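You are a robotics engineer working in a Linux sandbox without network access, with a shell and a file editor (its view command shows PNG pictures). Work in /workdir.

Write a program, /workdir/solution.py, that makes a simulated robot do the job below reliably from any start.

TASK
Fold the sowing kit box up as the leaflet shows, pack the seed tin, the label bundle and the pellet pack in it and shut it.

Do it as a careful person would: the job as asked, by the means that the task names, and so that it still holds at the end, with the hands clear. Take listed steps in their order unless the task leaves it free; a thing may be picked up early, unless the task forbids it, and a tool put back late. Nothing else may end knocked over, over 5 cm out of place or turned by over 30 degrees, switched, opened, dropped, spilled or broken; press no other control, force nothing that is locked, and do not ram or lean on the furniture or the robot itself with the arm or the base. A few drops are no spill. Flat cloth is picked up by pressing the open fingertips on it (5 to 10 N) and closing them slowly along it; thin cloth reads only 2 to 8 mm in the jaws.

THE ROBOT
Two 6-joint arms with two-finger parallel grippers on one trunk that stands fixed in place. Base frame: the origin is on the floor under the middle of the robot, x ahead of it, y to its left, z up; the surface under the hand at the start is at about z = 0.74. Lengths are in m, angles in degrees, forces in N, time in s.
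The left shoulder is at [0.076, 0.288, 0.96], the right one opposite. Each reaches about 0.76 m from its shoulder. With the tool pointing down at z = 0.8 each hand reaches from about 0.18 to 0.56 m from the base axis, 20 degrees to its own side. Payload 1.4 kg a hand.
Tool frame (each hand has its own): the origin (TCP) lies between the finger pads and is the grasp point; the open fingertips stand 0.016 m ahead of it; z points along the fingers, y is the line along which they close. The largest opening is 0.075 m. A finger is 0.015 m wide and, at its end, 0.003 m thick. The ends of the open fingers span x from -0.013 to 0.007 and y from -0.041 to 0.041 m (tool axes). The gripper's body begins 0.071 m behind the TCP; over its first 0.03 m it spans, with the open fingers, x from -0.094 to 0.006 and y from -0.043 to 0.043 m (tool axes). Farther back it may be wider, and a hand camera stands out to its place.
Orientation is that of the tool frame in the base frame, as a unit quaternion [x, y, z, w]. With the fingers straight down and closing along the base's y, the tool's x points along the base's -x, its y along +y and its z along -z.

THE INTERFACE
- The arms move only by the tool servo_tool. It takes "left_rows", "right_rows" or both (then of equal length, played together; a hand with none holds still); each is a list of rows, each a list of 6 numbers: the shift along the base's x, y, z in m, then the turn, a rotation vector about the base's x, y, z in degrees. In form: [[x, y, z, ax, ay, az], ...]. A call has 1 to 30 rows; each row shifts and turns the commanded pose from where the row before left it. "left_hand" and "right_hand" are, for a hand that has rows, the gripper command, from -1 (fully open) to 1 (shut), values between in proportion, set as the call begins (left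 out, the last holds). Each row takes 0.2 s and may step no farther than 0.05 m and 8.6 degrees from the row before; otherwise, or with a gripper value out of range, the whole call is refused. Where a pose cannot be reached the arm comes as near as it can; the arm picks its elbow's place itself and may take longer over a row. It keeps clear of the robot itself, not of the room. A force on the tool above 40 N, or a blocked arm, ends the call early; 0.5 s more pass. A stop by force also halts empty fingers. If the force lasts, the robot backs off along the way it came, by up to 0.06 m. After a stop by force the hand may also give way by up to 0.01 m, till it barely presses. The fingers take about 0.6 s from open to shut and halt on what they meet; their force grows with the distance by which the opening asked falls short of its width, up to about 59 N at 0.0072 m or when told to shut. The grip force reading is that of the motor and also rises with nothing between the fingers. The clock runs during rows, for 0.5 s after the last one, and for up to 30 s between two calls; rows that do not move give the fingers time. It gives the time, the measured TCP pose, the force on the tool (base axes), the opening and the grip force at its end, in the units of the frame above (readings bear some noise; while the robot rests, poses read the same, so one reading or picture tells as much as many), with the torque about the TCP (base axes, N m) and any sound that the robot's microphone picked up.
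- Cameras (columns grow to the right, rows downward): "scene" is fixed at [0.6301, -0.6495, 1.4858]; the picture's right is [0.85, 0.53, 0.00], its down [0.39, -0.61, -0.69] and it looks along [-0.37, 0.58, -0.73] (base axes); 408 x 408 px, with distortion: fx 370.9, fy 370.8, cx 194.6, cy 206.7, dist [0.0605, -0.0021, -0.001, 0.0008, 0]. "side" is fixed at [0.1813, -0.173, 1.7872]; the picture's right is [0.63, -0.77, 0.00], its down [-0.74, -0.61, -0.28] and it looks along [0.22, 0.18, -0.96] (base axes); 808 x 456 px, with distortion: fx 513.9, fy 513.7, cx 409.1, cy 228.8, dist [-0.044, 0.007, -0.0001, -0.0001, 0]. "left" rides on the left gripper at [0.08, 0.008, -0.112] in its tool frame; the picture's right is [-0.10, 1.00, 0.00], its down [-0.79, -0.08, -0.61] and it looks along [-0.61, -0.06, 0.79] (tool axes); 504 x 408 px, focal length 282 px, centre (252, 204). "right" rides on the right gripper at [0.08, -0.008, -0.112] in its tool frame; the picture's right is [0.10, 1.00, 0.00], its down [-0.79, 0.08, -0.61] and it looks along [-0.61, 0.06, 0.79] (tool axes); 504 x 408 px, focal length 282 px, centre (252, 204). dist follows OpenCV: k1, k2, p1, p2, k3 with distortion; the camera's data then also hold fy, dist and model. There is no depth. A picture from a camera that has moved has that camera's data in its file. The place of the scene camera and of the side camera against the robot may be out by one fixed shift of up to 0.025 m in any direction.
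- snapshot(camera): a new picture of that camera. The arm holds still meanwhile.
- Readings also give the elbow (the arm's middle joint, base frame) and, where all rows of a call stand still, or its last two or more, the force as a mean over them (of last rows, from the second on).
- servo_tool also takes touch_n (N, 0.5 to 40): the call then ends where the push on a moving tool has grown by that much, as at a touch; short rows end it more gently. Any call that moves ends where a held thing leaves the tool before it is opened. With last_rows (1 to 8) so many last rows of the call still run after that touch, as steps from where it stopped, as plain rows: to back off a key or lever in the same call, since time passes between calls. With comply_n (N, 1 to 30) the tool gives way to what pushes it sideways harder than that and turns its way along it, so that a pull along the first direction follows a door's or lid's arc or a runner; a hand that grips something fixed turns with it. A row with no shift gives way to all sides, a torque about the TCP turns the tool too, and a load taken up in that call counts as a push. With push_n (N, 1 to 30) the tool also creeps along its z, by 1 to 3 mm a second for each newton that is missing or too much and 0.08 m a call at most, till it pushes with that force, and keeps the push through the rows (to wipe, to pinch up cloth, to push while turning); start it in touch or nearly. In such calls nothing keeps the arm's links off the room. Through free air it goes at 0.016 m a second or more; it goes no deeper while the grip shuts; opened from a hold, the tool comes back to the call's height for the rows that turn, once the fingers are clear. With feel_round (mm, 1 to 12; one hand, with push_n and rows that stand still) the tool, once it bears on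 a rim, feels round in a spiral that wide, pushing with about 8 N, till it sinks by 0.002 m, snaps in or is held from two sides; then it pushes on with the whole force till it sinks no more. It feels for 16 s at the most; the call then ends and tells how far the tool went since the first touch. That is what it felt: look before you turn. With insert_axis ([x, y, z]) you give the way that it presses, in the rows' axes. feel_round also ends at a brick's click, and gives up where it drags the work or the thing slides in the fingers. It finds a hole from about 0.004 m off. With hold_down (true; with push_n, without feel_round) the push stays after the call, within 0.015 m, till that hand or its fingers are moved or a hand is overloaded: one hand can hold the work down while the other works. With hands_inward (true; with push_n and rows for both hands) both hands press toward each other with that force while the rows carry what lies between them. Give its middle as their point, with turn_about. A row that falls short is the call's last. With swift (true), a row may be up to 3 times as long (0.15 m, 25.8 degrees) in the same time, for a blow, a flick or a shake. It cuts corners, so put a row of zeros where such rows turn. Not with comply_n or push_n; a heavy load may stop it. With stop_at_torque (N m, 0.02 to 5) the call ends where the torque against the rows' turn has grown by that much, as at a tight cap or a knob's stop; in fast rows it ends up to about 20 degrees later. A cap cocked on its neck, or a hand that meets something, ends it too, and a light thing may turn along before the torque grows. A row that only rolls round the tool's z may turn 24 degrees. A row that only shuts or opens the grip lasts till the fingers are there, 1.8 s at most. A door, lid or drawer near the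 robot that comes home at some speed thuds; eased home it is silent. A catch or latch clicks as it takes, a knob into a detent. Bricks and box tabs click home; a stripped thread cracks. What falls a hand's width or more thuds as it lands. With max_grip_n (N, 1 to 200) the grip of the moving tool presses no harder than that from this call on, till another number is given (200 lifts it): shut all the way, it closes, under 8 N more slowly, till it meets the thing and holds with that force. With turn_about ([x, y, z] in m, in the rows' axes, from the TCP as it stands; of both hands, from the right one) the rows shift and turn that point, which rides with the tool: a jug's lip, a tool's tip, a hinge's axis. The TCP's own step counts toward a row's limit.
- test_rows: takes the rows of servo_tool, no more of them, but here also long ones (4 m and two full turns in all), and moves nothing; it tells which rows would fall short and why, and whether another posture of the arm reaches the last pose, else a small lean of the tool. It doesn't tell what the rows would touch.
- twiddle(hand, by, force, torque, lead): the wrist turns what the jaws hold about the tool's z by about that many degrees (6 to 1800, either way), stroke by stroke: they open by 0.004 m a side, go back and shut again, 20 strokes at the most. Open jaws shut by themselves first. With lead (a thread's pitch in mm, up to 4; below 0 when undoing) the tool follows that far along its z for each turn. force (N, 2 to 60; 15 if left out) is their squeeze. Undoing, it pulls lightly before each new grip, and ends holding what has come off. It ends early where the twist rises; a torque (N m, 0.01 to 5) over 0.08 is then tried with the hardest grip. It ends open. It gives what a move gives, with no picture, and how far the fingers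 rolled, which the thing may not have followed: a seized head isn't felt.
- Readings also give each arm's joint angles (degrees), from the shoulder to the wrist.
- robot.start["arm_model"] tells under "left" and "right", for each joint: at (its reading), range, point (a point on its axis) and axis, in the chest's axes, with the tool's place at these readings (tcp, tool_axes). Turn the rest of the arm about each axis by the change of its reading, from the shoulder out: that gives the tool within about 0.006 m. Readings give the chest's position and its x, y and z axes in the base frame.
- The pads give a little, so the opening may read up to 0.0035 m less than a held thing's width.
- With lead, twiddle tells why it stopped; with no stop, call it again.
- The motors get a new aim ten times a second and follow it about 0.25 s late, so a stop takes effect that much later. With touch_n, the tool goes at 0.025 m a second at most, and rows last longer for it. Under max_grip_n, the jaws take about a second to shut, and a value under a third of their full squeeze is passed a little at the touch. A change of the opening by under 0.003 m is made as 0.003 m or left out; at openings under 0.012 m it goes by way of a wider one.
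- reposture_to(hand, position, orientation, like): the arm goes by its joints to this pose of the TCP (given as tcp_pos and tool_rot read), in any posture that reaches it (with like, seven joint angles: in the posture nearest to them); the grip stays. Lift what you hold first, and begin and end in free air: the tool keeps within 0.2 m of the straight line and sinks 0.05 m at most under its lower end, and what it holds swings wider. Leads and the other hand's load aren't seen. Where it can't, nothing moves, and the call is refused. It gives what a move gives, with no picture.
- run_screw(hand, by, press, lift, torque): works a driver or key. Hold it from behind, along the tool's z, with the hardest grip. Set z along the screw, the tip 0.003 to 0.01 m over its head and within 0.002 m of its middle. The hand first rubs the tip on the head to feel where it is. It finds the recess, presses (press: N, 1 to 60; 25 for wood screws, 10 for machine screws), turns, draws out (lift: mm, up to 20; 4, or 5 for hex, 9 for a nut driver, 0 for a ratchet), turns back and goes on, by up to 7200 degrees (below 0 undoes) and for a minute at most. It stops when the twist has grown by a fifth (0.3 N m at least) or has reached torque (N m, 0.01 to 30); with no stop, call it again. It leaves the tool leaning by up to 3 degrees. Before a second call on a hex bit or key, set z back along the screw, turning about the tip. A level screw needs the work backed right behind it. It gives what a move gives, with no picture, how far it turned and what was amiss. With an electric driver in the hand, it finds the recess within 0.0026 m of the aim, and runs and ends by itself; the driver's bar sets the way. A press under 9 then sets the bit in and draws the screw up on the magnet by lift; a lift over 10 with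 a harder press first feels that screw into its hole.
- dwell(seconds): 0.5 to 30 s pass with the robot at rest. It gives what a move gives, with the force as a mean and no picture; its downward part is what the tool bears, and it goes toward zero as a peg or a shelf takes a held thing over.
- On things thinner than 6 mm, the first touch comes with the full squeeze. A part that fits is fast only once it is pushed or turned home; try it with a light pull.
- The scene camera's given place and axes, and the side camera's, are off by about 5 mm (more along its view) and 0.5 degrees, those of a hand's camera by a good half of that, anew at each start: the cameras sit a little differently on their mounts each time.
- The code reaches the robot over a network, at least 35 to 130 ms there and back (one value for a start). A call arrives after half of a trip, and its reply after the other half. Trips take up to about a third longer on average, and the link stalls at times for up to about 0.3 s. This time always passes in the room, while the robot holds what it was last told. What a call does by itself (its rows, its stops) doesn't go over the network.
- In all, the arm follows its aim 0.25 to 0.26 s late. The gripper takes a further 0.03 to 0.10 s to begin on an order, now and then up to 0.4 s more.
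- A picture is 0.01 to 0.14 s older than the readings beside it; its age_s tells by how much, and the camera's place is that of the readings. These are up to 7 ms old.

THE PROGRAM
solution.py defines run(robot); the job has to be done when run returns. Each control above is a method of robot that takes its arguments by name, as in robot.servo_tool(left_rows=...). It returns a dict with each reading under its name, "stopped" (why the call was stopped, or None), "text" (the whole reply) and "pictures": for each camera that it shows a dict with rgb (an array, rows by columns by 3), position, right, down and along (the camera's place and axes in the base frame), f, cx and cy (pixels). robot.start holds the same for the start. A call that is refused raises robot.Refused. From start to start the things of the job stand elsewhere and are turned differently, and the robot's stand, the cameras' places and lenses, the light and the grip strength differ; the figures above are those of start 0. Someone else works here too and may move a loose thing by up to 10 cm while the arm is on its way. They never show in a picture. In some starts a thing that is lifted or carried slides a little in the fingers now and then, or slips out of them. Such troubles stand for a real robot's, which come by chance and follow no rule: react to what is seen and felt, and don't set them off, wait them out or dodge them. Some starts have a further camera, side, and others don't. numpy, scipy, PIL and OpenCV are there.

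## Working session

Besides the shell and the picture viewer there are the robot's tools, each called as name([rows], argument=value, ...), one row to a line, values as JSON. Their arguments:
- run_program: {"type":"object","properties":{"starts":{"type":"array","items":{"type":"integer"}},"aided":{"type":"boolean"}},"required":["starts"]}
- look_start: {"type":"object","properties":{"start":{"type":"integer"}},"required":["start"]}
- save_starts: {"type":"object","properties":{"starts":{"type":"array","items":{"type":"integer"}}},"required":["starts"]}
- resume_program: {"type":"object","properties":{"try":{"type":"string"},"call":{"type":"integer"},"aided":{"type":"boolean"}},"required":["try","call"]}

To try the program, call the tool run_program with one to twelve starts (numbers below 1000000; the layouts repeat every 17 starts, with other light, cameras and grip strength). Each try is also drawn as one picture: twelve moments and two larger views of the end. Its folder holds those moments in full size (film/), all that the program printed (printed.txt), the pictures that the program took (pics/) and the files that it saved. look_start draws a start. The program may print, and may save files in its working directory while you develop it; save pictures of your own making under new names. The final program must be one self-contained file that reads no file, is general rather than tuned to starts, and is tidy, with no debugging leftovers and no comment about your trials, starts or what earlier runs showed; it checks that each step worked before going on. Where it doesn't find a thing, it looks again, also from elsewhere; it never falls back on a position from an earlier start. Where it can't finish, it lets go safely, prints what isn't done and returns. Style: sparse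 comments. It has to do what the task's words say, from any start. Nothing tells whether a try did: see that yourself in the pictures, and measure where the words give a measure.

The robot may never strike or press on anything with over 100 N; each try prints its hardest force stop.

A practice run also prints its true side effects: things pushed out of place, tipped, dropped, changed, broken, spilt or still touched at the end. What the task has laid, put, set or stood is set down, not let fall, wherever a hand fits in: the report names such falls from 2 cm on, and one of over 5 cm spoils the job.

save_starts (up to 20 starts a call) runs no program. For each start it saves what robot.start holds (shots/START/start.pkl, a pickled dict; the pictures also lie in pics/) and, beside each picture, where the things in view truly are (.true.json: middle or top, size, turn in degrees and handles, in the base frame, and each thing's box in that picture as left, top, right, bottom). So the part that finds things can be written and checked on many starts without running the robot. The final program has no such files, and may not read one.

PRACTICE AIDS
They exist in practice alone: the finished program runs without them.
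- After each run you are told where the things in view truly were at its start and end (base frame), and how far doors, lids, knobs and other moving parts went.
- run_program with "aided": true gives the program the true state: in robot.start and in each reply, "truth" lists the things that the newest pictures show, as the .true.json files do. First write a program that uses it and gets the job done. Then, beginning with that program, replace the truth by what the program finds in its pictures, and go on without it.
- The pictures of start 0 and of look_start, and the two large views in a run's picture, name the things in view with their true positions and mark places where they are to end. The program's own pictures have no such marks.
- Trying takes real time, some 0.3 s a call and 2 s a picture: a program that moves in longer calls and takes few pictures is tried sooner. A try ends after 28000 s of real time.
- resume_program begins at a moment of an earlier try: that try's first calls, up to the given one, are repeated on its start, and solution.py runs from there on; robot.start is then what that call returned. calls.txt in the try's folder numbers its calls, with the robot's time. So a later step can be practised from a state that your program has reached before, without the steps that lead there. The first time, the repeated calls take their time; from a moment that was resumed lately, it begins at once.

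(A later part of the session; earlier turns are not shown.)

resume_program(try="061_start0", call=99, aided=true)

```text
start 0: the program ran to its end; ended at 728 s after 310 calls; force stops 0; side effects: none; picture: runs/068_start0/film.png
truly, at the start (base frame, m): sowing kit box middle [0.406, 0.093, 0.741], turned 16.0 degrees; seed tin middle [0.613, -0.158, 0.75], turned 118.0 degrees; sowing kit box inside top [0.406, 0.094, 0.743], turned 16.0 degrees; label bundle middle [0.431, -0.2, 0.749], turned -17.0 degrees; pellet pack middle [0.342, -0.332, 0.75], turned -178.0 degrees; sowing kit box left side middle [0.305, 0.063, 0.741], turned to -0.0 degrees (shut 90.0, open 0.0); sowing kit box left back ear middle [0.277, 0.159, 0.741], turned to 0.0 degrees (shut 90.0, open 0.0); sowing kit box left front ear middle [0.334, -0.036, 0.741], turned to -0.0 degrees (shut 90.0, open 0.0); sowing kit box back wall middle [0.378, 0.189, 0.741], turned to -0.0 degrees (shut 90.0, open 0.0); sowing kit box front wall middle [0.435, -0.004, 0.741], turned to -0.0 degrees (shut 90.0, open 0.0); sowing kit box wall top middle [0.442, -0.03, 0.741], turned to -0.0 degrees (shut 90.0, open 0.0); sowing kit box inner wall middle [0.45, -0.056, 0.741], turned to 0.0 degrees (shut 90.0, open 0.0); sowing kit box right side middle [0.508, 0.122, 0.741], turned to -0.0 degrees (shut 90.0, open 0.0); sowing kit box left lid wing middle [0.258, 0.257, 0.741], turned to 0.0 degrees (shut 90.0, open 0.0); sowing kit box lid middle [0.351, 0.281, 0.741], turned to 0.0 degrees (shut 90.0, open 0.0); sowing kit box right back ear middle [0.479, 0.218, 0.741], turned to 0.0 degrees (shut 90.0, open 0.0)
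truly, at the end (base frame, m): sowing kit box middle [0.38, -0.043, 0.742], turned 1.0 degrees; seed tin middle [0.613, -0.158, 0.75], turned 118.0 degrees; sowing kit box inside top [0.38, -0.042, 0.743], turned 1.0 degrees; label bundle middle [0.467, -0.276, 0.749], turned -1.0 degrees; pellet pack middle [0.342, -0.332, 0.75], turned -178.0 degrees; sowing kit box inner wall middle [0.382, -0.168, 0.802], turned to 20.9 degrees (shut 90.0, open 0.0); sowing kit box wall top middle [0.381, -0.156, 0.778], turned to 1.4 degrees (shut 90.0, open 0.0); sowing kit box left back ear middle [0.323, 0.031, 0.767], turned to 85.8 degrees (shut 90.0, open 0.0); sowing kit box right back ear middle [0.432, 0.034, 0.765], turned to 83.1 degrees (shut 90.0, open 0.0); sowing kit box left front ear middle [0.327, -0.121, 0.767], turned to 83.9 degrees (shut 90.0, open 0.0); sowing kit box front wall middle [0.381, -0.137, 0.759], turned to 45.2 degrees (shut 90.0, open 0.0); sowing kit box right front ear middle [0.432, -0.117, 0.765], turned to 88.4 degrees (shut 90.0, open 0.0); sowing kit box back wall middle [0.378, 0.057, 0.741], turned to -0.0 degrees (shut 90.0, open 0.0); sowing kit box lid middle [0.377, 0.153, 0.741], turned to 0.0 degrees (shut 90.0, open 0.0); sowing kit box left side middle [0.297, -0.045, 0.766], turned to 87.1 degrees (shut 90.0, open 0.0); sowing kit box left lid wing middle [0.281, 0.154, 0.742], turned to 0.3 degrees (shut 90.0, open 0.0)
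truly, parts that move: sowing kit box left side turns from 90 (shut) to 0 (open) degrees: -0 at the start, -0 to 160.7 on the way, 87.1 at the end; sowing kit box left back ear turns from 90 (shut) to 0 (open) degrees: 0 at the start, -78.2 to 164.6 on the way, 85.8 at the end; sowing kit box left front ear turns from 90 (shut) to 0 (open) degrees: -0 at the start, -78.3 to 161 on the way, 83.9 at the end; sowing kit box back wall turns from 90 (shut) to 0 (open) degrees: -0 at the start, -1.4 to 4.8 on the way, -0 at the end; sowing kit box front wall turns from 90 (shut) to 0 (open) degrees: -0 at the start, -3.4 to 90.6 on the way, 45.2 at the end; sowing kit box wall top turns from 90 (shut) to 0 (open) degrees: -0 at the start, -0.9 to 11.5 on the way, 1.4 at the end; sowing kit box inner wall turns from 90 (shut) to 0 (open) degrees: 0 at the start, -0.1 to 48.1 on the way, 20.9 at the end; sowing kit box right side turns from 90 (shut) to 0 (open) degrees: -0 at the start, -0 to 161.9 on the way, 91.9 at the end
```

```bash
cd /workdir && W=170 ./ss 068_start0 | head -90; cat src/j_main.py; cat src/e_job.py; cat mk
```

```text
=== 068_start0
STEP lift the left side 1
lift left side right 1 7 42 [-78.5 -0.0 3.0]
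  closed 45.1 0 asked 43.8
  shut 42.9 15
  rolled 42.5 14
LOOK #113 t236 cpu0.4 box 380 -37 0.3 err -0.6 -2.1 0.1 LS=17 bundle[12 -3]-1
STEP lift the right side 1
lift right side right -1 -7 48 [78.5 -30.0 3.0]
  closed 45.1 12 asked 43.8
  shut 45.1 11
  rolled 42.9 15
LOOK #131 t270 cpu0.5 box 380 -37 0.5 err -0.7 -0.9 0.3 LS=17 RS=21 bundle[11 -1]0
STEP fold the left side up 1
left side right 1 0 -0.03 -25 hold left [40.0 30.0 3.0] [0.01 0.67 0.74]
LOOK #162 t333 cpu0.9 box 384 -39 2.4 err -0.7 -0.6 -0.3 LS=96 LFE=-45 LBE=-45 RS=21 bundle[12 -1]0
STEP fold the right side up 1
right side right -1 -30 0 -10 hold left [-10.0 100.0 3.0] [0.01 0.26 0.97]
LOOK #199 t400 cpu1.0 box 381 -41 0.8 err 0.3 -1.6 -0.0 LS=96 LFE=-44 LBE=-44 RS=96 RFE=-42 RBE=-42(+2) bundle[13 -2]0
STEP lift the inner wall 1
lift inner wall right -1 -7 48 [-20.0 -128.5 3.0]
  closed 42.2 8 asked 41.3
  shut 41.1 13
  rolled 41.1 12
LOOK #214 t430 cpu0.5 box 379 -45 1.1 err -1.2 -1.8 0.1 IW=19 LS=96 LFE=-44 LBE=-44 RS=96 RFE=-42 RBE=-42 bundle[12 -1]2
STEP turn the left front ear in 1
left front ear right 0.0 0.0 300.0 0.0 hold left [0.0 100.0 3.0] [0.00 0.26 0.97]
LOOK #249 t479 cpu0.5 box 379 -43 1.0 err -0.7 -0.4 0.0 IW=19 LS=84 LFE=83 LBE=-44 RS=96 RFE=-42 RBE=-42 bundle[11 -1]2
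STEP turn the right front ear in 1
right front ear right 90.0 0.0 330.0 0.0 hold left [-0.0 100.0 3.0] [-0.00 -0.00 1.00]
LOOK #284 t526 cpu0.5 box 380 -44 1.0 err -0.2 -0.7 0.0 IW=19 LS=84 LFE=83 LBE=-44 RS=89 RFE=80 RBE=-42 bundle[13 -1]0
STEP turn the left back ear in 1
left back ear left 90.0 15.0 270.0 0.45 hold right [0.0 -100.0 3.0] [-0.18 -0.18 0.97]
LOOK #318 t576 cpu0.6 box 379 -43 1.0 err -1.0 0.0 -0.1 IW=19 LS=89(-6) LFE=83 LBE=86 RS=89 RFE=80 RBE=-42 bundle[12 -0]0
STEP turn the right back ear in 1
right back ear left 135.0 15.0 0.0 0.0 hold right [0.0 -100.0 3.0] [-0.18 -0.18 0.97]
LOOK #352 t622 cpu0.6 box 379 -44 0.9 err -0.7 -0.9 -0.2 IW=19 LS=89 LFE=83 LBE=86 RS=86 RFE=80 RBE=83 bundle[12 -1]0
STEP fold the front wall up 1
front right -1 0 hold left [0.0 40.0 3.0] [-0.18 0.19 0.97]
LOOK #379 t667 cpu0.9 box 379 -43 1.1 err -1.3 -0.3 -0.0 FW=46(-4) WT=1(+4) IW=21(+3) LS=87(-4) LFE=84 LBE=86 RS=85(+2) RFE=82(-2) RBE=83 bundle[12 -1]0
STEP push the left side upright 1
left side right 45.0 0.0 90.0 0.0 hold left [0.0 150.0 3.0] [0.35 0.35 0.87]
LOOK #394 t700 cpu0.6 box 380 -44 1.1 err -0.3 -0.8 -0.2 FW=46 IW=21 LS=87 LFE=84 LBE=86 RS=85 RFE=82 RBE=83 bundle[13 -1]0
STEP push the right side upright 1
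right side right 270.0 15.0 0.0 0.0 hold left [-0.0 100.0 3.0] [0.00 0.26 0.97]
LOOK #409 t728 cpu0.4 box 379 -46 0.9 err -1.1 -3.3 -0.2 FW=45 IW=21 LS=87 LFE=84 LBE=86 RS=92 RFE=88(-2) RBE=83 bundle[13 -2]1 t pack[-2 -6]0
STOPPED

    def go_home(self):
        flat = [n for n in self.box.flat() if n != 'wall top']
        spots = [s for n, s in DRAG_SPOTS if n in flat and self.on_table(vec(self.box.world(vec(*s, 0)), self.home.world(vec(*s, 0)))).min() > 0.012]
        self.shift(self.home, spots)

    def astray(self):
        return max(abs(self.box.x - self.home.x) / 0.008, abs(self.box.y - self.home.y) / 0.018, abs(wrap(self.box.yaw - self.home.yaw)) / 3.5)

    def steps(self):
        """What is still to do, in order: what it is called, the action, the creases it changes and those it may stir."""
        a, do = self.box.angles, functools.partial
        sides = [('left', -1), ('right', 1)]
        walls = ['left side', 'right side']
        rolled = a['front wall'] > 80 and a['wall top'] + a['inner wall'] > 160
        if a['back wall'] + a['lid'] > 170:
            return
        for name in SIZES:
            if name not in self.items:
                yield f'find the {name}', do(self.search, name), None, None
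        for name in SIZES:
            if not self.packed(name) and a['lid'] < 8 and self.in_the_way(self.items[name]):
                yield f'put the {name} aside', do(self.put_aside, name), [], []
        if self.astray() > (3 if self.calibrated else 1) * max(self.slides - 2, 1) and a['lid'] < 8:
            yield 'slide the box within reach', self.go_home, [], []
        if not self.calibrated:
            yield 'measure the blank', self.calibrate, None, None
        if not rolled:
            for name in walls:
                if a[name] < 11 and self.overhang(name) < 0.012:
                    yield f'lift the {name}', do(self.lift_edge, name, [0, 0.03, -0.03]), [name], []
            for word, s in sides:
                name, holds = f'{word} side', [(s * x, y) for y in (0.03, -0.03, 0.06, -0.06, 0.1, -0.1) for x in (-0.01, -0.04)]
                if a[name] < 65:
                    yield f'fold the {name} up', do(self.fold_over, name, 168, [0, 0.03, -0.03], holds, 12), family(name), []
            if a['wall top'] + a['inner wall'] < 11:
                yield 'lift the inner wall', do(self.lift_edge, 'inner wall', [0, 0.02, -0.02]), ['inner wall'], FRONT[:1]
            for end, holds in (('front', [(0, 0.06), (0, 0.1), (0, 0.15), (0, 0.2)]), ('back', [(0, -0.1), (0, -0.15)])):
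                for word, _ in sides:
                    name = f'{word} {end} ear'
                    if a[name] < 62:
                        yield f'turn the {name} in', do(self.fold_ear, name, 155, holds), [name], [f'{word} side']
            down = a['front wall'] < 30 and a['wall top'] + a['inner wall'] < 75
            for name in walls:
                if a[name] < (80 if down or name in self.righted else 88):
                    yield f'push the {name} upright', do(self.right_side, name, INSIDE + [(0, 0.1), (0, 0.15), (0, -0.1)]), [], family(name)
            if down:
                yield 'fold the front wall up', do(self.raise_front, INSIDE), ['front wall', 'inner wall'], walls
            self.arms.clicks = 0
            yield 'roll the front wall over the ears', do(self.roll_front, INSIDE), FRONT, walls
        if self.arms.clicks < 2 and self.tries['click the tabs home'] < 4:
            yield 'click the tabs home', self.seat_front, FRONT, []
        if a['back wall'] + a['lid'] < 12:
            for word, s in sides:
                name = f'{word} lid wing'
                if a[name] < 11 and self.overhang(name) < 0.012:
                    yield f'lift the {name}', do(self.lift_edge, name, [-s * 0.013, s * 0.012]), [name], []
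            if a['lid flap'] < 11:
                yield 'lift the lid flap', do(self.lift_edge, 'lid flap', [0, 0.02, -0.02]), ['lid flap'], []
            for word, s in sides:
                name, holds = f'{word} lid wing', [(s * x, y) for y in (0.135, 0.16, 0.11) for x in (-0.06, -0.035, 0)]
                if a[name] < 90:
                    yield f'fold the {name} in', do(self.fold_over, name, 176, [-s * 0.013, s * 0.012], holds), [name], []
            if a['lid flap'] < 45:
                yield 'fold the lid flap in', do(self.fold_over, 'lid flap', 120, [0, 0.03, -0.03], [(0, 0.14), (0, 0.16), (0, 0.11)]), ['lid flap'], []
            yield 'lift the lid', do(self.lift_lid, FLOOR), ['back wall', 'lid'], ['lid flap']
        if a['back wall'] < 22:
            yield 'fold the back wall up', do(self.raise_back, FLOOR), ['back wall', 'lid'], ['lid flap']
        for name in SIZES:
            if not self.packed(name):
                yield f'pack the {name}', do(self.pack, name), [], ['base']
        yield 'shut the lid', self.shut_lid, ['back wall', 'lid'], ['lid flap']

    def recover(self):
        """Lets go of whatever the hands hold and takes them up out of the way."""
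        arms = self.arms
        arms.fleeing, self.holder = True, None
        for hand in HANDS:
            with contextlib.suppress(Trouble):
                q = arms.joints(hand)
                p, R = fk(hand, q)
                arms.move(hand, q, step=0.02)
                if arms.reading[hand + '_grip_force'] > 4 and arms.width(hand) > 0.002:
                    if self.taken and p[2] > TABLE + 0.02:
                        with contextlib.suppress(Trouble):
                            arms.move(hand, moved(hand, q, (TABLE + 0.012 - p[2]) * EZ), step=0.005, touch_n=6)
                        q = arms.joints(hand)
                    arms.jaws(hand, min(arms.width(hand) + (0.012 if self.taken else 0.045), WIDE))
                if p[2] < TABLE + 0.12:
                    back = moved(hand, q, -0.05 * R[:, 2])
                    arms.move(hand, [back, moved(hand, back, 0.05 * EZ)], step=0.015)
        for hand in HANDS:
            with contextlib.suppress(Trouble):
                self.park(hand)
        arms.fleeing = False

    def work(self):
        self.survey()
        tries = self.tries
        while step := next(self.steps(), None):
            self.doing, action, changed, loose = step
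            tries[self.doing] += 1
            self.slides = self.slides + 1 if action == self.go_home else 0
            if tries[self.doing] > (30 if self.slides else 10):
                raise Trouble('every try failed')
            self.attempt = 1 if self.slides else tries[self.doing]
            say('STEP', self.doing, tries[self.doing])
            try:
                action()
            except OutOfReach as trouble:
                say('REACH', trouble)
                if self.astray() < 1:
                    self.home = self.homes()[tries[self.doing] % 5]
                self.go_home()
                changed, loose = [], []
            except Trouble as trouble:
                say('TROUBLE', trouble)
                self.recover()
            self.attempt = 1
            if changed is not None:
                self.look(changed, [n for n in loose if n != 'base'])
        for hand in HANDS:
            self.park(hand)


def run(robot):
    job = Job(robot)
    try:
        job.work()
    except Trouble as trouble:
        job.recover()
        print(f'Not done: could not {job.doing} ({trouble}), nor what follows it.')


PARK = {'left': vec(15, 0, 100, 60, 0, 0), 'right': vec(-15, 0, 100, 60, 0, 0)}
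FRONT = ['front wall', 'wall top', 'inner wall']
NOSE = vec(0.0015, 0, TIP)
CORNERS = np.array([NOSE + (x, y, 0) for x in (-0.0055, 0.0055) for y in (-0.003, 0.003)])
GRASP = vec(0, 0, 0.012)
GRIP = 18
SLIP = 0.26
INSIDE = [(0, 0.04), (0.03, 0.04), (-0.03, 0.04), (0, 0.025)]
FLOOR = [(0, -0.015), (0, -0.03), (0, 0), (0.02, -0.02), (-0.02, -0.02)]
DRAG_SPOTS = [('base', (0, 0)), ('lid', (0, 0.2)), ('front wall', (0, -0.1)), ('inner wall', (0, -0.155)), ('lid', (0, 0.25)),
              ('back wall', (0, 0.1)), ('lid', (0.05, 0.2)), ('lid', (-0.05, 0.2)), ('base', (0.04, -0.02)), ('base', (-0.04, -0.02))]
PLACES = {'seed tin': (-0.034, 0, 0), 'label bundle': (0, 0.047, 0), 'pellet pack': (0.03, -0.004, 90)}


def astride(out, roll, lean, flip):
    """Tool axes with the jaws across a crease: rolled about it and leant along it."""
    along = np.cross(out, EZ)
    z = -EZ * cosd(lean) + along * sind(lean)
    return rot(along, roll) @ np.c_[np.cross(flip * out, z), flip * out, z]


def leaning(azimuth, tilt, spin):
    """Tool axes with the fingers down and the hand leant toward an azimuth."""
    return rot(EZ, azimuth) @ rot(EY, tilt) @ rot(EZ, spin - azimuth) @ DOWN


def upright_axes():
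    R = leaning(*grid(range(0, 360, 45), (0, 15, 30, 42), range(0, 360, 30)))
    return R[np.unique(np.round(R.reshape(-1, 9), 3) + 0.0, axis=0, return_index=True)[1]]


UPRIGHT = upright_axes()
LOWEST = CORNERS[np.argmin(UPRIGHT[:, 2] @ CORNERS.T, axis=1)]


def low_corner(R):
    return 0.0015 + np.clip(-R[2, 0] * 0.05, -0.0055, 0.0055)


def moved(hand, q, shift):
    """Joint angles with the tool shifted, or raised at the shoulder where that is out of reach."""
    p, R = fk(hand, q)
    there, margin = ik(hand, p + shift, R)
    return there if margin > 1 else np.clip(q + vec(0, -150, 0, 0, 0, 0) * shift[2], *LIMITS.T)


def worth(room):
    """The first millimetres of room count most, and with none it cannot be done."""
    return np.where(room > 0, 20 * np.tanh(np.maximum(room, 0) / 9), -np.inf)


class Job:
    def __init__(self, robot):
        self.arms = Arms(robot)
        self.eyes = Eyes(self.arms)
        self.box = Box(0.4, 0.15, 0)
        self.leaflet = Leaflet(vec(0.53, -0.15, TABLE), vec(0.53, 0.6, TABLE))
        self.table, self.home, self.items = None, None, {}
        self.holder, self.held_at, self.taken = None, None, None
        self.tries, self.calibrated, self.doing = collections.Counter(), False, 'find the box'
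        self.slides, self.attempt, self.dice, self.righted = 0, 1, np.random.default_rng(0), set()

    def rooms(self, hand, q, width, slabs=(), tip=0.012):
        """How much room each posture leaves to the trunk, the table, the leaflet and the things, in steps of 2 mm."""
        p, R = fk(hand, q)
        spheres = arm_spheres(hand, q, width)
        gap = np.minimum(trunk_gap(spheres), (spheres[..., 18:, 2] - spheres[..., 18:, 3]).min(-1) - TABLE)
        shape = hand_points(hand, round(width, 3))
        shape = shape[shape[:, 2] < TIP - tip]
        points = p[..., None, :] + shape @ np.swapaxes(R, -1, -2)
        gap = np.minimum(gap, ((points[..., 2] - TABLE) / np.clip((TIP - shape[:, 2]) / 0.1, 0.12, 1)).min(-1))
        gap = np.minimum(gap, self.leaflet.gap(spheres))
        slabs = list(slabs) + [item.slab() for name, item in self.items.items() if name != self.taken]
        return 500 * np.minimum(gap, 3 * (slab_gap(points, slabs) - 0.002))

    def room(self, hand, q, width, slabs=(), other=None, tip=0.012):
        other = self.arms.spheres(OTHER[hand]) if other is None else other
        return min(self.rooms(hand, q, width, slabs, tip).min(), 500 * sphere_gap(arm_spheres(hand, q, width), other).min())

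    def whim(self):
        """A cost that makes a new try go about it in another way."""
        return self.dice.uniform(0, 4 * min(self.attempt - 1, 3))

    def choose(self, options, what):
        """The option with most room. Each is (cost, hand, joints, margin, keywords for room, result)."""
        best, result = -np.inf, None
        options = [(cost + self.whim(), *rest) for cost, *rest in options]
        for cost, hand, q, margin, keywords, value in sorted(options, key=lambda o: o[0] - min(o[3], 20)):
            if min(margin, 20) - cost <= best or margin < 2:
                continue
            room = min(margin, 20, self.room(hand, q, **keywords))
            if room > 0 and room - cost > best:
                best, result = room - cost, value
        if result is None:
            raise OutOfReach(f'no way to reach {what}')
        return result

    def travel(self, hand, goal, width=None, rest=0):
        """Through free air to the joint angles of the goal."""
        arms = self.arms
        start = arms.aimed(hand)
        opening = max(arms.width(hand), width or 0)

        aside = 0.07 * SIDE[hand] * EY
        vias = [[], [PARK[hand]]] + [[moved(hand, goal, aside + (x, 0, 0.03))] for x in (0, -0.05, 0.05)]
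        best = None
        for height, via in itertools.product((0, 0.04, 0.08, 0.14), vias):
            knots = [start, moved(hand, start, height * EZ), *via, moved(hand, goal, height * EZ), goal]
            path = np.vstack([np.linspace(a, b, int(np.abs(b - a).max() / 5) + 2)[1:] for a, b in zip(knots, knots[1:])])
            room = min(self.room(hand, path, opening, self.box.slabs(), tip=-0.1), 12)
            if best is None or room - 0.03 * len(path) > best[0]:
                best = room - 0.03 * len(path), path, room
            if room == 12:
                break
        ends = self.room(hand, vec(start, goal), opening, self.box.slabs(), tip=-0.1)
        if best[2] < min(ends, 0) - 1:
            raise Trouble(f'no free way for the {hand} hand')
        arms.move(hand, np.vstack([best[1]] + [goal] * rest), width, step=0.045, turn=8, max_grip_n=200)

    def park(self, hand):
        if np.abs(self.arms.aimed(hand) - PARK[hand]).max() > 3:
            self.travel(hand, PARK[hand])
        if self.arms.adrift[hand]:
            self.arms.rehome(hand, PARK[hand])
#!/bin/bash
# mk 'python options' [start|-] [run:call ...]
export OMP_NUM_THREADS=1 OPENBLAS_NUM_THREADS=1
cd /workdir; python - "${@:3}" > /tmp/state.py <<'P'
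import sys,glob,pickle,zlib
B=[]
for a in sys.argv[1:]:
    run,n=a.split(':'); b=None
    f=open(glob.glob(f'runs/{run}*/states.pkl')[0],'rb')
    try:
        while True:
            d=pickle.load(f)
            if d['n']==int(n): b=d
    except EOFError: pass
    assert b; B.append(b)
print('\nSTATE_BYTES =',repr(zlib.compress(pickle.dumps(B)) if B else None))
P
cat src/*.py /tmp/state.py dev/shim.py > solution.py
if [ -f "$1" ]; then cat "$1" >> solution.py; else echo "$1" >> solution.py; fi
if [ "$2" != "-" ]; then python dev/dry.py ${2:-0}; else python -m py_compile solution.py; fi
```

```bash
cd /workdir && cat src/c_arms.py src/b_box.py; cat dev/shim.py
```

```text
class Trouble(Exception):
    pass


class OutOfReach(Trouble):
    pass


class Arms:
    """Both arms, moved along paths of joint readings."""

    def __init__(self, robot):
        self.robot = robot
        self.reading = robot.start
        MEASURED.update(NOMINAL)
        self.aim = {h: self.read(h) for h in HANDS}
        self.adrift = dict.fromkeys(HANDS, 0)
        self.fleeing, self.clicks = False, 0

    def call(self, control, **arguments):
        reply = getattr(self.robot, control)(**arguments)
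        self.clicks += str(reply.get('heard')).count('click')
        return reply

    def read(self, hand):
        return vec(*self.reading[hand + '_tcp_pos']), Rot.from_quat(self.reading[hand + '_tool_rot']).as_matrix()

    def width(self, hand):
        return self.reading[hand + '_width']

    def joints(self, hand):
        return ik(hand, *self.read(hand), NOMINAL)[0]

    def aimed(self, hand):
        return ik(hand, *self.aim[hand], NOMINAL)[0]

    def pose(self, hand):
        return fk(hand, self.joints(hand))

    def point(self, hand, point):
        p, R = self.pose(hand)
        return p + R @ point

    def spheres(self, hand):
        return arm_spheres(hand, self.joints(hand), self.width(hand))

    def force(self, hand, point):
        """The force that the hand puts on what it touches, from how far the joints give."""
        q = self.joints(hand)
        weight = 1 / vec(0.5, 0.5, 0.5, 0.07, 0.07, 0.07)
        torque = STIFFNESS * np.radians(self.aimed(hand) - q)
        return np.linalg.lstsq(jacobian(hand, q, point) * weight[:, None], weight * torque, rcond=None)[0]

    def run(self, paths, widths=None, step=0.03, turn=6.0, carry=False, **options):
        """Plays the paths together. Card that slips from between the fingers is no reason to stop."""
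        at = dict(self.aim)
        rows, knots = {h: [] for h in paths}, []
        for i in range(max(len(path) for path in paths.values())):
            moves = {}
            for h, path in paths.items():
                p, R = fk(h, path[min(i, len(path) - 1)], NOMINAL)
                moves[h] = np.r_[p - at[h][0], rotvec(R @ at[h][1].T)]
                at[h] = p, R
            size = max(max(np.linalg.norm(m[:3]) / step, np.linalg.norm(m[3:]) / turn) for m in moves.values())
            n = max(int(np.ceil(size - 1e-6)), 1)
            knots += [i] * n
            for h, m in moves.items():
                rows[h] += [(m / n).tolist()] * n
        grips = {h + '_hand': float(np.clip(1 - 2 * w / WIDE, -1, 1)) for h, w in (widths or {}).items()}
        for first in range(0, len(knots), 30):
            self.reading = self.call('servo_tool', **{h + '_rows': r[first:first + 30] for h, r in rows.items()}, **grips, **options)
            stop = self.reading['stopped']
            if stop:
                done = knots[first + int((re.findall(r'row (\d+)', stop) or [1])[0]) - 1]
                rest = {h: paths[h][min(done, len(paths[h]) - 1):] if h in paths else [self.aimed(h)] for h in HANDS}
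                self.aim, self.adrift = {h: self.read(h) for h in HANDS}, dict.fromkeys(HANDS, 0)
                if carry or 'left the tool' not in stop:
                    raise Trouble(stop)
                return self.run(rest, widths, step, turn, **options)
            for h in paths:
                short = ''.join(str(v) for k, v in self.reading.items() if k.startswith(h + ' hand out'))
                self.adrift[h] += sum(float(m) + float(d) / 500 for m, d in re.findall(r'by ([\d.]+) m and ([\d.]+) deg', short))
        self.aim = at
        if max(self.adrift[h] for h in paths) > 0.015 and not self.fleeing:
            raise Trouble('an arm fell short of its way')

    def rehome(self, hand, q):
        """Goes to a posture by an absolute order, after which the aim is known exactly again."""
        p, R = fk(hand, q, NOMINAL)
        self.reading = self.call('reposture_to', hand=hand, position=p.tolist(), orientation=Rot.from_matrix(R).as_quat().tolist())
        self.aim[hand], self.adrift[hand] = self.read(hand) if self.reading['stopped'] else (p, R), 0

    def move(self, hand, path, width=None, **options):
        self.run({hand: np.atleast_2d(path)}, None if width is None else {hand: width}, **options)

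    def jaws(self, hand, width, force=200, wait=4):
        """Opens or shuts the jaws where the hand is and waits till they rest."""
        self.move(hand, [self.aimed(hand)] * wait, width, max_grip_n=force)
        for _ in range(5):
            before = self.width(hand)
            self.move(hand, [self.aimed(hand)])
            if abs(self.width(hand) - before) < 0.0007:
                break
        return self.width(hand)

    def settle(self, hand, where, R, point, tolerance=0.0012, lead=0, **options):
        """Brings a point of the tool to a place in free air and returns the aim's lead."""
        for _ in range(5):
            self.move(hand, solve(hand, where + lead, R, point), step=0.015, **options)
            error = where - self.point(hand, point)
            if np.linalg.norm(error * (1, 1, 0.4)) < tolerance:
                break
            lead = lead + 0.6 * error
        return lead


def solve(hand, where, R, point, force=None):
    """Joint angles that put a point of the tool somewhere, and press there with a force."""
    q = ik(hand, where - apply(R, point), R)[0]
    return q if force is None else q + np.degrees(apply(jacobian(hand, q, point), force) / STIFFNESS)


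def most_press(hand, q, point):
    """The hardest push down that keeps the aim near enough to the tool for the arm not to count as blocked."""
    J = jacobian(hand, q, point)
    return 0.085 / np.linalg.norm((J * (J[..., 2] / STIFFNESS)[..., None]).sum(-2), axis=-1)


def pressing(hand, where, R, point, press, push=0):
    q = solve(hand, where, R, point)
    J = jacobian(hand, q, point)
    give = apply(J, push - np.minimum(press, most_press(hand, q, point))[..., None] * EZ) / STIFFNESS
    return q + np.degrees(give) / np.maximum(np.linalg.norm((J * give[..., None]).sum(-2), axis=-1, keepdims=True) / 0.087, 1)


CARD = 0.003
CREASE = 1.75
LEAFLET_LEAN = 20.0
LEAFLET_HEIGHT = 0.28
LEAFLET_WIDTH = 0.42
SIZES = {'seed tin': (0.053, 0.053, 0.02), 'label bundle': (0.1, 0.02, 0.018), 'pellet pack': (0.07, 0.045, 0.02)}


def mirrored(half):
    return half + [(-x, y) for x, y in half[::-1]]


def blank_panels():
    """Name -> (parent, middle of the crease, outward direction, outline) of the flat blank."""
    panels = {
        'base': (None, (0, 0), (0, 1), mirrored([(81.5, -76.6), (81.5, 76.5)])),
        'front wall': ('base', (0, -76.6), (0, -1), mirrored([(82.5, -124.7), (82.5, -76.6)])),
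        'wall top': ('front wall', (0, -124.7), (0, -1), mirrored([(79.5, -131.5), (79.5, -124.7)])),
        'inner wall': ('wall top', (0, -131.5), (0, -1), mirrored([(76.5, -177.8), (79, -131.5)])),
        'back wall': ('base', (0, 76.5), (0, 1), mirrored([(81.5, 76.5), (81.5, 124.3)])),
        'lid': ('back wall', (0, 124.3), (0, 1), mirrored([(77, 124.3), (77, 267.6)])),
        'lid flap': ('lid', (0, 267.6), (0, 1), mirrored([(73, 267.6), (61, 310.1)])),
    }
    right = {
        'side': ('base', (81.5, 0), (1, 0), [(81.5, -73.3), (130.3, -73.3), (130.3, 73.3), (81.5, 73.3)]),
        'front ear': ('side', (106.8, -73.3), (0, -1),
                      [(85, -133.2), (118, -133.2), (128.5, -115), (128.5, -73.3), (85, -73.3)]),
        'back ear': ('side', (106.8, 73.3), (0, 1), [(85, 73.3), (128.5, 73.3), (128.5, 110), (118, 130), (85, 130)]),
        'lid wing': ('lid', (77, 198), (1, 0), [(77, 132), (86, 134.5), (95, 141), (104, 151), (112, 163),
                                                (117.7, 176), (117.7, 247), (77, 262.5)]),
    }
    for word, s in (('left', -1), ('right', 1)):
        for name, (parent, crease, out, outline) in right.items():
            panels[f'{word} {name}'] = (f'{word} side' if parent == 'side' else parent, (s * crease[0], crease[1]),
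                                        (s * out[0], out[1]), [(s * x, y) for x, y in outline[::s]])
    return {name: (parent, vec(*crease, CARD * 500) / 1000, vec(*out, 0), np.array(outline) / 1000)
            for name, (parent, crease, out, outline) in panels.items()}


PANELS = blank_panels()
EXTENTS = {name: (np.r_[panel[3].min(0), 0], np.r_[panel[3].max(0), CARD]) for name, panel in PANELS.items()}


def slab_gap(points, slabs, far=0.016):
    """The least distance, up to `far`, from each set of points (..., n, 3) to slabs (axes, origin, low and high corner)."""
    flat = points.reshape(-1, 3)
    least = np.full(len(flat), far)
    bounds = [(R @ (low + high) / 2 + t, np.abs(R) @ (high - low) / 2 + far) for R, t, low, high in slabs]
    near = np.flatnonzero(flat[:, 2] < max((middle[2] + half[2] for middle, half in bounds), default=0))
    x, y, z = flat[near].T.copy()
    for (R, t, low, high), (middle, half) in zip(slabs, bounds):
        i = near[(np.abs(x - middle[0]) < half[0]) & (np.abs(y - middle[1]) < half[1]) & (np.abs(z - middle[2]) < half[2])]
        p = (flat[i] - t) @ R
        least[i] = np.minimum(least[i], np.linalg.norm(np.maximum(np.maximum(low - p, p - high), 0), axis=1))
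    return least.reshape(points.shape[:-1]).min(-1)


def raised(states):
    """The slabs of all panels that are off the table in any of these states."""
    return list({np.round(slab[0], 2).tobytes() + slab[2].tobytes(): slab for s in states for slab in s.slabs(s.flat())}.values())


class Box:
    """Where the box stands and how far each crease is folded."""

    def __init__(self, x, y, yaw, angles=None):
        self.x, self.y, self.yaw = x, y, yaw
        self.angles = dict.fromkeys(PANELS, 0.0) if angles is None else dict(angles)
        self.placed = {}

    def but(self, **angles):
        return Box(self.x, self.y, self.yaw, {**self.angles, **{k.replace('_', ' '): v for k, v in angles.items()}})

    def bent(self, angles):
        return Box(self.x, self.y, self.yaw, {**self.angles, **angles})

    @property
    def axes(self):
        return rot(EZ, self.yaw)

    def world(self, p):
        return np.asarray(p, float) @ self.axes.T + (self.x, self.y, TABLE)

    def local(self, p):
        return (np.asarray(p, float) - (self.x, self.y, TABLE)) @ self.axes

    def frames(self):
        """Name -> (R, t) that take points of the flat blank to where that panel has them."""
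        frames = self.placed
        for name, (parent, crease, out, _) in PANELS.items():
            if name in frames:
                break
            if parent is None:
                frames[name] = self.axes, vec(self.x, self.y, TABLE)
            else:
                R, t = frames[parent]
                fold = rot((out[1], -out[0], 0), self.angles[name])
                frames[name] = R @ fold, t + R @ (crease - fold @ crease)
        return frames

    def slabs(self, skip=()):
        return [(R, t, *EXTENTS[name]) for name, (R, t) in self.frames().items() if name not in skip]

    def flat(self):
        """The panels that lie on the table."""
        return [n for n, (R, t) in self.frames().items() if R[2, 2] > 0.97 and (R @ PANELS[n][1] + t)[2] < TABLE + 0.01]

    def corners(self, name):
        R, t = self.frames()[name]
        outline = PANELS[name][3]
        return np.vstack([np.c_[outline, np.full(len(outline), z)] for z in (0, CARD)]) @ R.T + t

    def hinge(self, name):
        """A point on a crease and the axis about which it folds."""
        _, crease, out, _ = PANELS[name]
        R, t = self.frames()[name]
        return R @ crease + t, R @ np.cross(out, EZ)

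    def spring(self, name, angle):
        """The moment that holds a crease at an angle, from where it rests now."""
        _, crease, out, outline = PANELS[name]
        edge = outline[np.abs((outline - crease[:2]) @ out[:2]) < 0.001]
        strain = min(angle - self.angles[name], 17.5 + 0.3 * max(angle, 25))
        return CREASE * np.ptp(edge, axis=0).max() * np.radians(strain + 6)


def rest_after(angle):
    return float(np.clip(0.62 * (angle - 18), 0, 95))


def reach_of(name):
    _, crease, out, outline = PANELS[name]
    return ((outline - crease[:2]) @ out[:2]).max()


def edge_of(name):
    _, crease, out, _ = PANELS[name]
    return crease * (1, 1, 0) + reach_of(name) * out


class Item:
    """One of the things to pack, lying flat."""

    def __init__(self, name, place, yaw):
        self.name, self.place, self.yaw = name, np.asarray(place, float), yaw
        self.size, self.round = vec(*SIZES[name]), name == 'seed tin'

    def slab(self):
        half = self.size * (0.5, 0.5, 0)
        return rot(EZ, self.yaw), self.place, -half, self.size - half

    def outline(self, length=1.0):
        """Points round its foot and its top, in its own frame."""
        angles = np.arange(0, 360, 22.5)
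        ring = np.c_[cosd(angles), sind(angles)]
        ring = ring if self.round else np.clip(2 * ring, -1, 1) * (length, 1)
        return np.vstack([np.c_[ring / 2, 0 * angles + z] for z in (0, 1)]) * self.size

    def points(self, length=1.0):
        return self.outline(length) @ rot(EZ, self.yaw).T + self.place


class Leaflet:
    """The leaflet's stand, as a board that leans back from the line between its two front feet."""

    def __init__(self, right, left):
        self.middle, self.half = (right + left) / 2, np.linalg.norm(left - right) / 2
        along = unit(left - right)
        self.axes = np.c_[np.cross(along, EZ), along, EZ]

    def gap(self, spheres):
        x, y, z = np.moveaxis((spheres[..., :3] - self.middle) @ self.axes, -1, 0)
        out = np.stack([z * sind(LEAFLET_LEAN) - x * cosd(LEAFLET_LEAN), np.abs(y) - self.half, z - LEAFLET_HEIGHT], -1)
        return (np.linalg.norm(np.maximum(out, 0), axis=-1) + np.minimum(out.max(-1), 0) - spheres[..., 3]).min(-1)


import pickle, time, zlib
from PIL import Image
np.set_printoptions(precision=4, suppress=True, linewidth=170)
OFF0 = {'left': np.array([-0.6, -0.09, 0.01, -0.27, 2.12, -2.8]), 'right': np.array([0.29, 0.12, 0.14, 0.64, -1.96, -2.59])}
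_f = None
MOCK = globals().get('MOCK', False)
STATES = pickle.loads(zlib.decompress(STATE_BYTES)) if STATE_BYTES else []
STATE = STATES[0] if STATES else None
def say(*a):
    global _f
    if _f is None: _f = open('out.txt', 'w')
    print(*a, file=_f, flush=True)
def fmt(v, n=1): return '[' + ' '.join(f'{x:.{n}f}' for x in v) + ']'
SHORT = {n: ''.join(w[0] for w in n.split()).upper() for n in PANELS}
class Spy:
    def __init__(s, robot):
        s.robot = robot; s.start = robot.start; s.Refused = robot.Refused; s.n = 0; s.truth = {}; s.fresh = {}; s.job = None; s.log = []; s.last = robot.start; s.verbose = True; s.note(robot.start); s.prev = ''
        s.aim = {h: (np.array(s.start[h + '_tcp_pos']), Rot.from_quat(s.start[h + '_tool_rot']).as_matrix()) for h in HANDS}; s.states = {}
        if STATE: s.n = STATE['n']; s.aim = dict(STATE['aim']); s.truth = {**STATE['truth'], **s.truth}
    def keep(s):
        j = s.job
        s.pics = pickle.dumps({h: {k: v for k, v in s.start['pictures'][h].items() if k != 'rgb'} for h in HANDS})
        pickle.dump(dict(n=s.n, aim=dict(s.aim), truth=dict(s.truth), holder=j.holder, held_at=j.held_at, pictures=s.pics, job=plain(j),
                         reading={k: v for k, v in s.last.items() if k not in ('pictures', 'text', 'truth')}), open('states.pkl', 'ab'))
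    def note(s, r):
        t = r.get('truth')
        if t: s.fresh = {x['name'].replace('sowing kit box ', ''): x for x in t}; s.truth.update(s.fresh)
    def box(s):
        b = s.truth['sowing kit box']; c = b['centre']
        A = [(PANELS[k][1][:2], np.array(s.fresh[k]['pivot'][:2]) - c[:2]) for k in ('left side', 'right side', 'back wall', 'front wall') if k in s.fresh]
        y2 = np.degrees(np.arctan2(sum(a[0] * b[1] - a[1] * b[0] for a, b in A), sum(a @ b for a, b in A))) if A else b['yaw']
        return Box(c[0], c[1], b['yaw'] + 0.5 * np.clip(wrap(y2 - b['yaw']), -1, 1), {n: s.truth[n]['now'] if n in s.truth and n != 'base' else 0.0 for n in PANELS})
    def state(s):
        if 'sowing kit box' not in s.truth: return ''
        b = s.box(); t = s.truth['sowing kit box']['tilt']
        return f'box {b.x*1e3:.0f} {b.y*1e3:.0f} {b.yaw:.1f}' + (f' tilt{t}' if t else ''), {SHORT[n]: round(a) for n, a in b.angles.items()}
    def servo_tool(s, **k):
        r = s.robot.servo_tool(**k); s.n += 1; s.note(r); s.last = r
        for h in HANDS:
            if True:
                p, R = s.aim[h]
                for row in k.get(h + '_rows', []): p = p + row[:3]; R = Rot.from_rotvec(row[3:], degrees=True).as_matrix() @ R
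                s.aim[h] = (np.array(r[h + '_tcp_pos']), Rot.from_quat(r[h + '_tool_rot']).as_matrix()) if r['stopped'] else (p, R)
        s.keep()
        odd = [f'{k}: {str(v)[:90]}' for k, v in r.items() if k not in s.start and 'joints allow' not in k and 'mean force' not in k and 'so far' not in k]
        if s.verbose or odd:
            o = f'#{s.n}'; st = s.state()
            for h in HANDS:
                if h + '_rows' in k and s.job:
                    a = s.job.arms; a.reading = r; b = s.box() if st else s.job.box
                    o += f" {h[0].upper()}{fmt(b.local(a.point(h, NOSE)) * 1e3, 0) if b else ''} w{r[h + '_width'] * 1e3:.0f} f{fmt(-np.array(r[h + '_force']) @ (b.axes if b else np.eye(3)), 0)}"
            if st:
                if s.prev:
                    o += ' ' + ' '.join(f'{n}={a}' for n, a in st[1].items() if a != s.prev[1][n]) + (' ' + st[0] if st[0] != s.prev[0] else '')
                s.prev = st
            if any('would meet' in x for x in odd):
                a = s.job.arms; P = {}
                for h in HANDS:
                    p, R = a.aim[h]
                    for row in k.get(h + '_rows', []): p = p + row[:3]; R = Rot.from_rotvec(row[3:], degrees=True).as_matrix() @ R
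                    P[h] = arm_spheres(h, ik(h, p, R, NOMINAL)[0], a.width(h))
                odd.append(f'GAP {sphere_gap(*P.values()):.3f} trunk {min(trunk_gap(x) for x in P.values()):.3f}')
            say(o, *odd)
        return r
    def reposture_to(s, hand, position, orientation):
        r = s.robot.reposture_to(hand=hand, position=position, orientation=orientation); s.n += 1; s.note(r); s.last = r
        s.aim[hand] = np.array(position), Rot.from_quat(orientation).as_matrix(); s.keep()
        say(f'#{s.n} reposture', hand, fmt((np.array(r[hand + '_tcp_pos']) - position) * 1e3), r['stopped']); return r
    def dwell(s, seconds):
        r = s.robot.dwell(seconds=seconds); s.n += 1; s.note(r); s.last = r; s.keep(); say(f'#{s.n} dwell', r.get('heard', '')); return r
    def snapshot(s, camera):
        r = s.robot.snapshot(camera=camera); s.n += 1; s.note(r); s.shot = r; s.keep(); return r
    def photo(s, camera, name):
        r = s.snapshot(camera); Image.fromarray(r['pictures'][camera]['rgb']).save(name + '.png')
        s.log.append((camera, name, {k: v for k, v in {**s.last, **r}.items() if k != 'text'})); pickle.dump(s.log, open('log.pkl', 'wb'))
    def summary(s):
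        st = s.state(); say('==', st[0], ' '.join(f'{n}={a}' for n, a in st[1].items() if a))
OPT = dict(trust=True, until=None, verbose=True)
def plain(j):
    e = j.eyes
    return dict(box=(j.box.x, j.box.y, j.box.yaw, dict(j.box.angles)), home=j.home and (j.home.x, j.home.y, j.home.yaw), table=j.table,
                leaflet=(j.leaflet.middle - j.leaflet.half * j.leaflet.axes[:, 1], j.leaflet.middle + j.leaflet.half * j.leaflet.axes[:, 1]),
                items={n: (i.place, i.yaw) for n, i in j.items.items()}, flags=(j.arms.clicks, j.calibrated), 
                eyes=(e.rig, e.known, e.certainty, dict(e.tints), e.mounts), adrift=dict(j.arms.adrift))
def restore(j, d):
    j.box = Box(*d['box']); j.home = d['home'] and Box(*d['home']); j.table = d['table']; j.leaflet = Leaflet(*d['leaflet'])
    j.items = {n: Item(n, *v) for n, v in d['items'].items()}; j.arms.clicks, j.calibrated = d['flags']
    e = j.eyes; j.arms.adrift = dict(d['adrift'])
    if len(d['eyes'][0]) == 24:
        e.tints, e.mounts = d['eyes'][3:]; e.rig = e.known = np.concatenate([np.r_[r[:6], np.zeros(5), r[6:]] for r in d['eyes'][0].reshape(2, 12)])
    else: e.rig, e.known, e.certainty, e.tints, e.mounts = d['eyes']
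    if j.home: MEASURED.update(e.builds())
def record(kind, **k):
    pickle.dump(dict(kind=kind, **k), open('rec.pkl', 'ab'))
class Stop(Exception): pass
class DevJob(Job):
    def __init__(j, robot):
        global STATE
        if STATES and not MOCK: STATE = min(STATES, key=lambda d: abs(d['reading']['t'] - robot.start['t']) + 1e3 * sum(np.linalg.norm(vec(*d['reading'][h + '_tcp_pos']) - robot.start[h + '_tcp_pos']) for h in HANDS))
        j.spy = spy = Spy(robot); spy.verbose = OPT['verbose']; j.shots = []; j.seen = {}
        if STATE and 'left' not in spy.start.get('pictures', {}) or STATE: spy.start = {**spy.start, 'pictures': pickle.loads(STATE['pictures'])}
        Job.__init__(j, spy); spy.job = j
        if MOCK: robot.job = j
        take = j.eyes.take
        def taking(hand):
            v = take(hand); r = spy.shot; p = dict(r['pictures'][hand]); p['rgb'] = cv2.imencode('.png', np.asarray(p['rgb']))[1].tobytes()
            j.shots.append((hand, p, j.arms.width(hand))); j.seen.update(spy.fresh if r.get('truth') else {}); return v
        j.eyes.take = taking
        if STATE: restore(j, STATE['job']); j.arms.aim = dict(STATE['aim']); j.holder = STATE['holder']; j.held_at = STATE['held_at']
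    def noted(j, kind, fn, *a, **extra):
        j.shots, j.seen = [], {}; before = plain(j); t = time.process_time()
        try: return fn(j, *a)
        finally:
            record(kind, n=j.spy.n, doing=j.doing, before=before, after=plain(j), shots=j.shots, truth=dict(j.spy.truth), seen=list(j.seen), **extra)
            b = j.box; o = f'{kind.upper()} #{j.spy.n} t{j.spy.last["t"]:.0f} cpu{time.process_time() - t:.1f} box {b.x*1e3:.0f} {b.y*1e3:.0f} {b.yaw:.1f}'
            if 'sowing kit box' in j.spy.truth:
                T = j.spy.box(); o += f' err {(b.x-T.x)*1e3:.1f} {(b.y-T.y)*1e3:.1f} {wrap(b.yaw-T.yaw):.1f}'
                o += ' ' + ' '.join(f"{SHORT[n]}={T.angles[n]:.0f}" + ('' if n in j.seen else '?') + (f'({b.angles[n]-T.angles[n]:+.0f})' if abs(b.angles[n]-T.angles[n]) > 1.5 else '') for n in PANELS if max(abs(T.angles[n]), abs(b.angles[n])) > 1.5)
                for n, i in j.items.items():
                    if n in j.seen and (kind != 'look' or np.linalg.norm(i.place[:2] - j.seen[n]['centre'][:2]) > 0.006): o += f" {n[-6:]}{fmt((i.place[:2] - j.seen[n]['centre'][:2]) * 1e3, 0)}" + ('' if i.round else f"{wrap(i.yaw - j.seen[n]['yaw'], 180):.0f}")
                if OPT['trust'] and kind == 'look' and not MOCK: j.box = (T if np.hypot(b.x - T.x, b.y - T.y) > 0.007 or abs(wrap(b.yaw - T.yaw)) > 2 else b).bent({n: T.angles[n] if n in j.seen else b.angles[n] for n in PANELS})
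            else: o += ' ' + ' '.join(f'{SHORT[n]}={a:.0f}' for n, a in b.angles.items() if abs(a) > 1.5)
            say(o, *[f'MISSING {n}' for n in SIZES if n not in j.items]); j.spy.keep()
    def survey(j):
        if STATE: return
        j.noted('survey', Job.survey); d = plain(j)
        xs = np.arange(0.1, 0.45, 0.002); ys = np.arange(-0.7, 0, 0.002)
        say('  leaflet', *[fmt(p[:2], 3) for p in d['leaflet']], 'near', round(xs[np.argmax(j.on_table(np.c_[xs, 0 * xs]) > 0)], 3), 'right', round(ys[np.argmax(j.on_table(np.c_[0 * ys + 0.42, ys]) > 0)], 3), 'home', fmt(d['home'], 3), 'rig', *[fmt(r[:9]) for r in j.eyes.rig.reshape(2, -1)])
    def calibrate(j):
        j.noted('calibrate', Job.calibrate); say('  rig', *[fmt(r) for r in j.eyes.rig.reshape(2, -1)])
    def look(j, changed=(), loose=()): j.noted('look', Job.look, changed, loose, changed=list(changed), loose=list(loose))
    def look_again(j, hand, item): return j.noted('hover', Job.look_again, hand, item, name=item.name)
    def search(j, name): j.noted('search', Job.search, name, name=name)
    def steps(j):
        for step in Job.steps(j):
            if OPT['until'] and re.search(OPT['until'], step[0]): raise Stop
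            yield step
def run(robot):
    job = DevJob(robot)
    try: job.work(); say('DONE')
    except Stop: say('STOPPED')
    except Trouble as trouble:
        say('FAILED', job.doing, trouble); job.recover()
    except Exception:
        import traceback; say('CRASH', traceback.format_exc())
        if MOCK: raise
```

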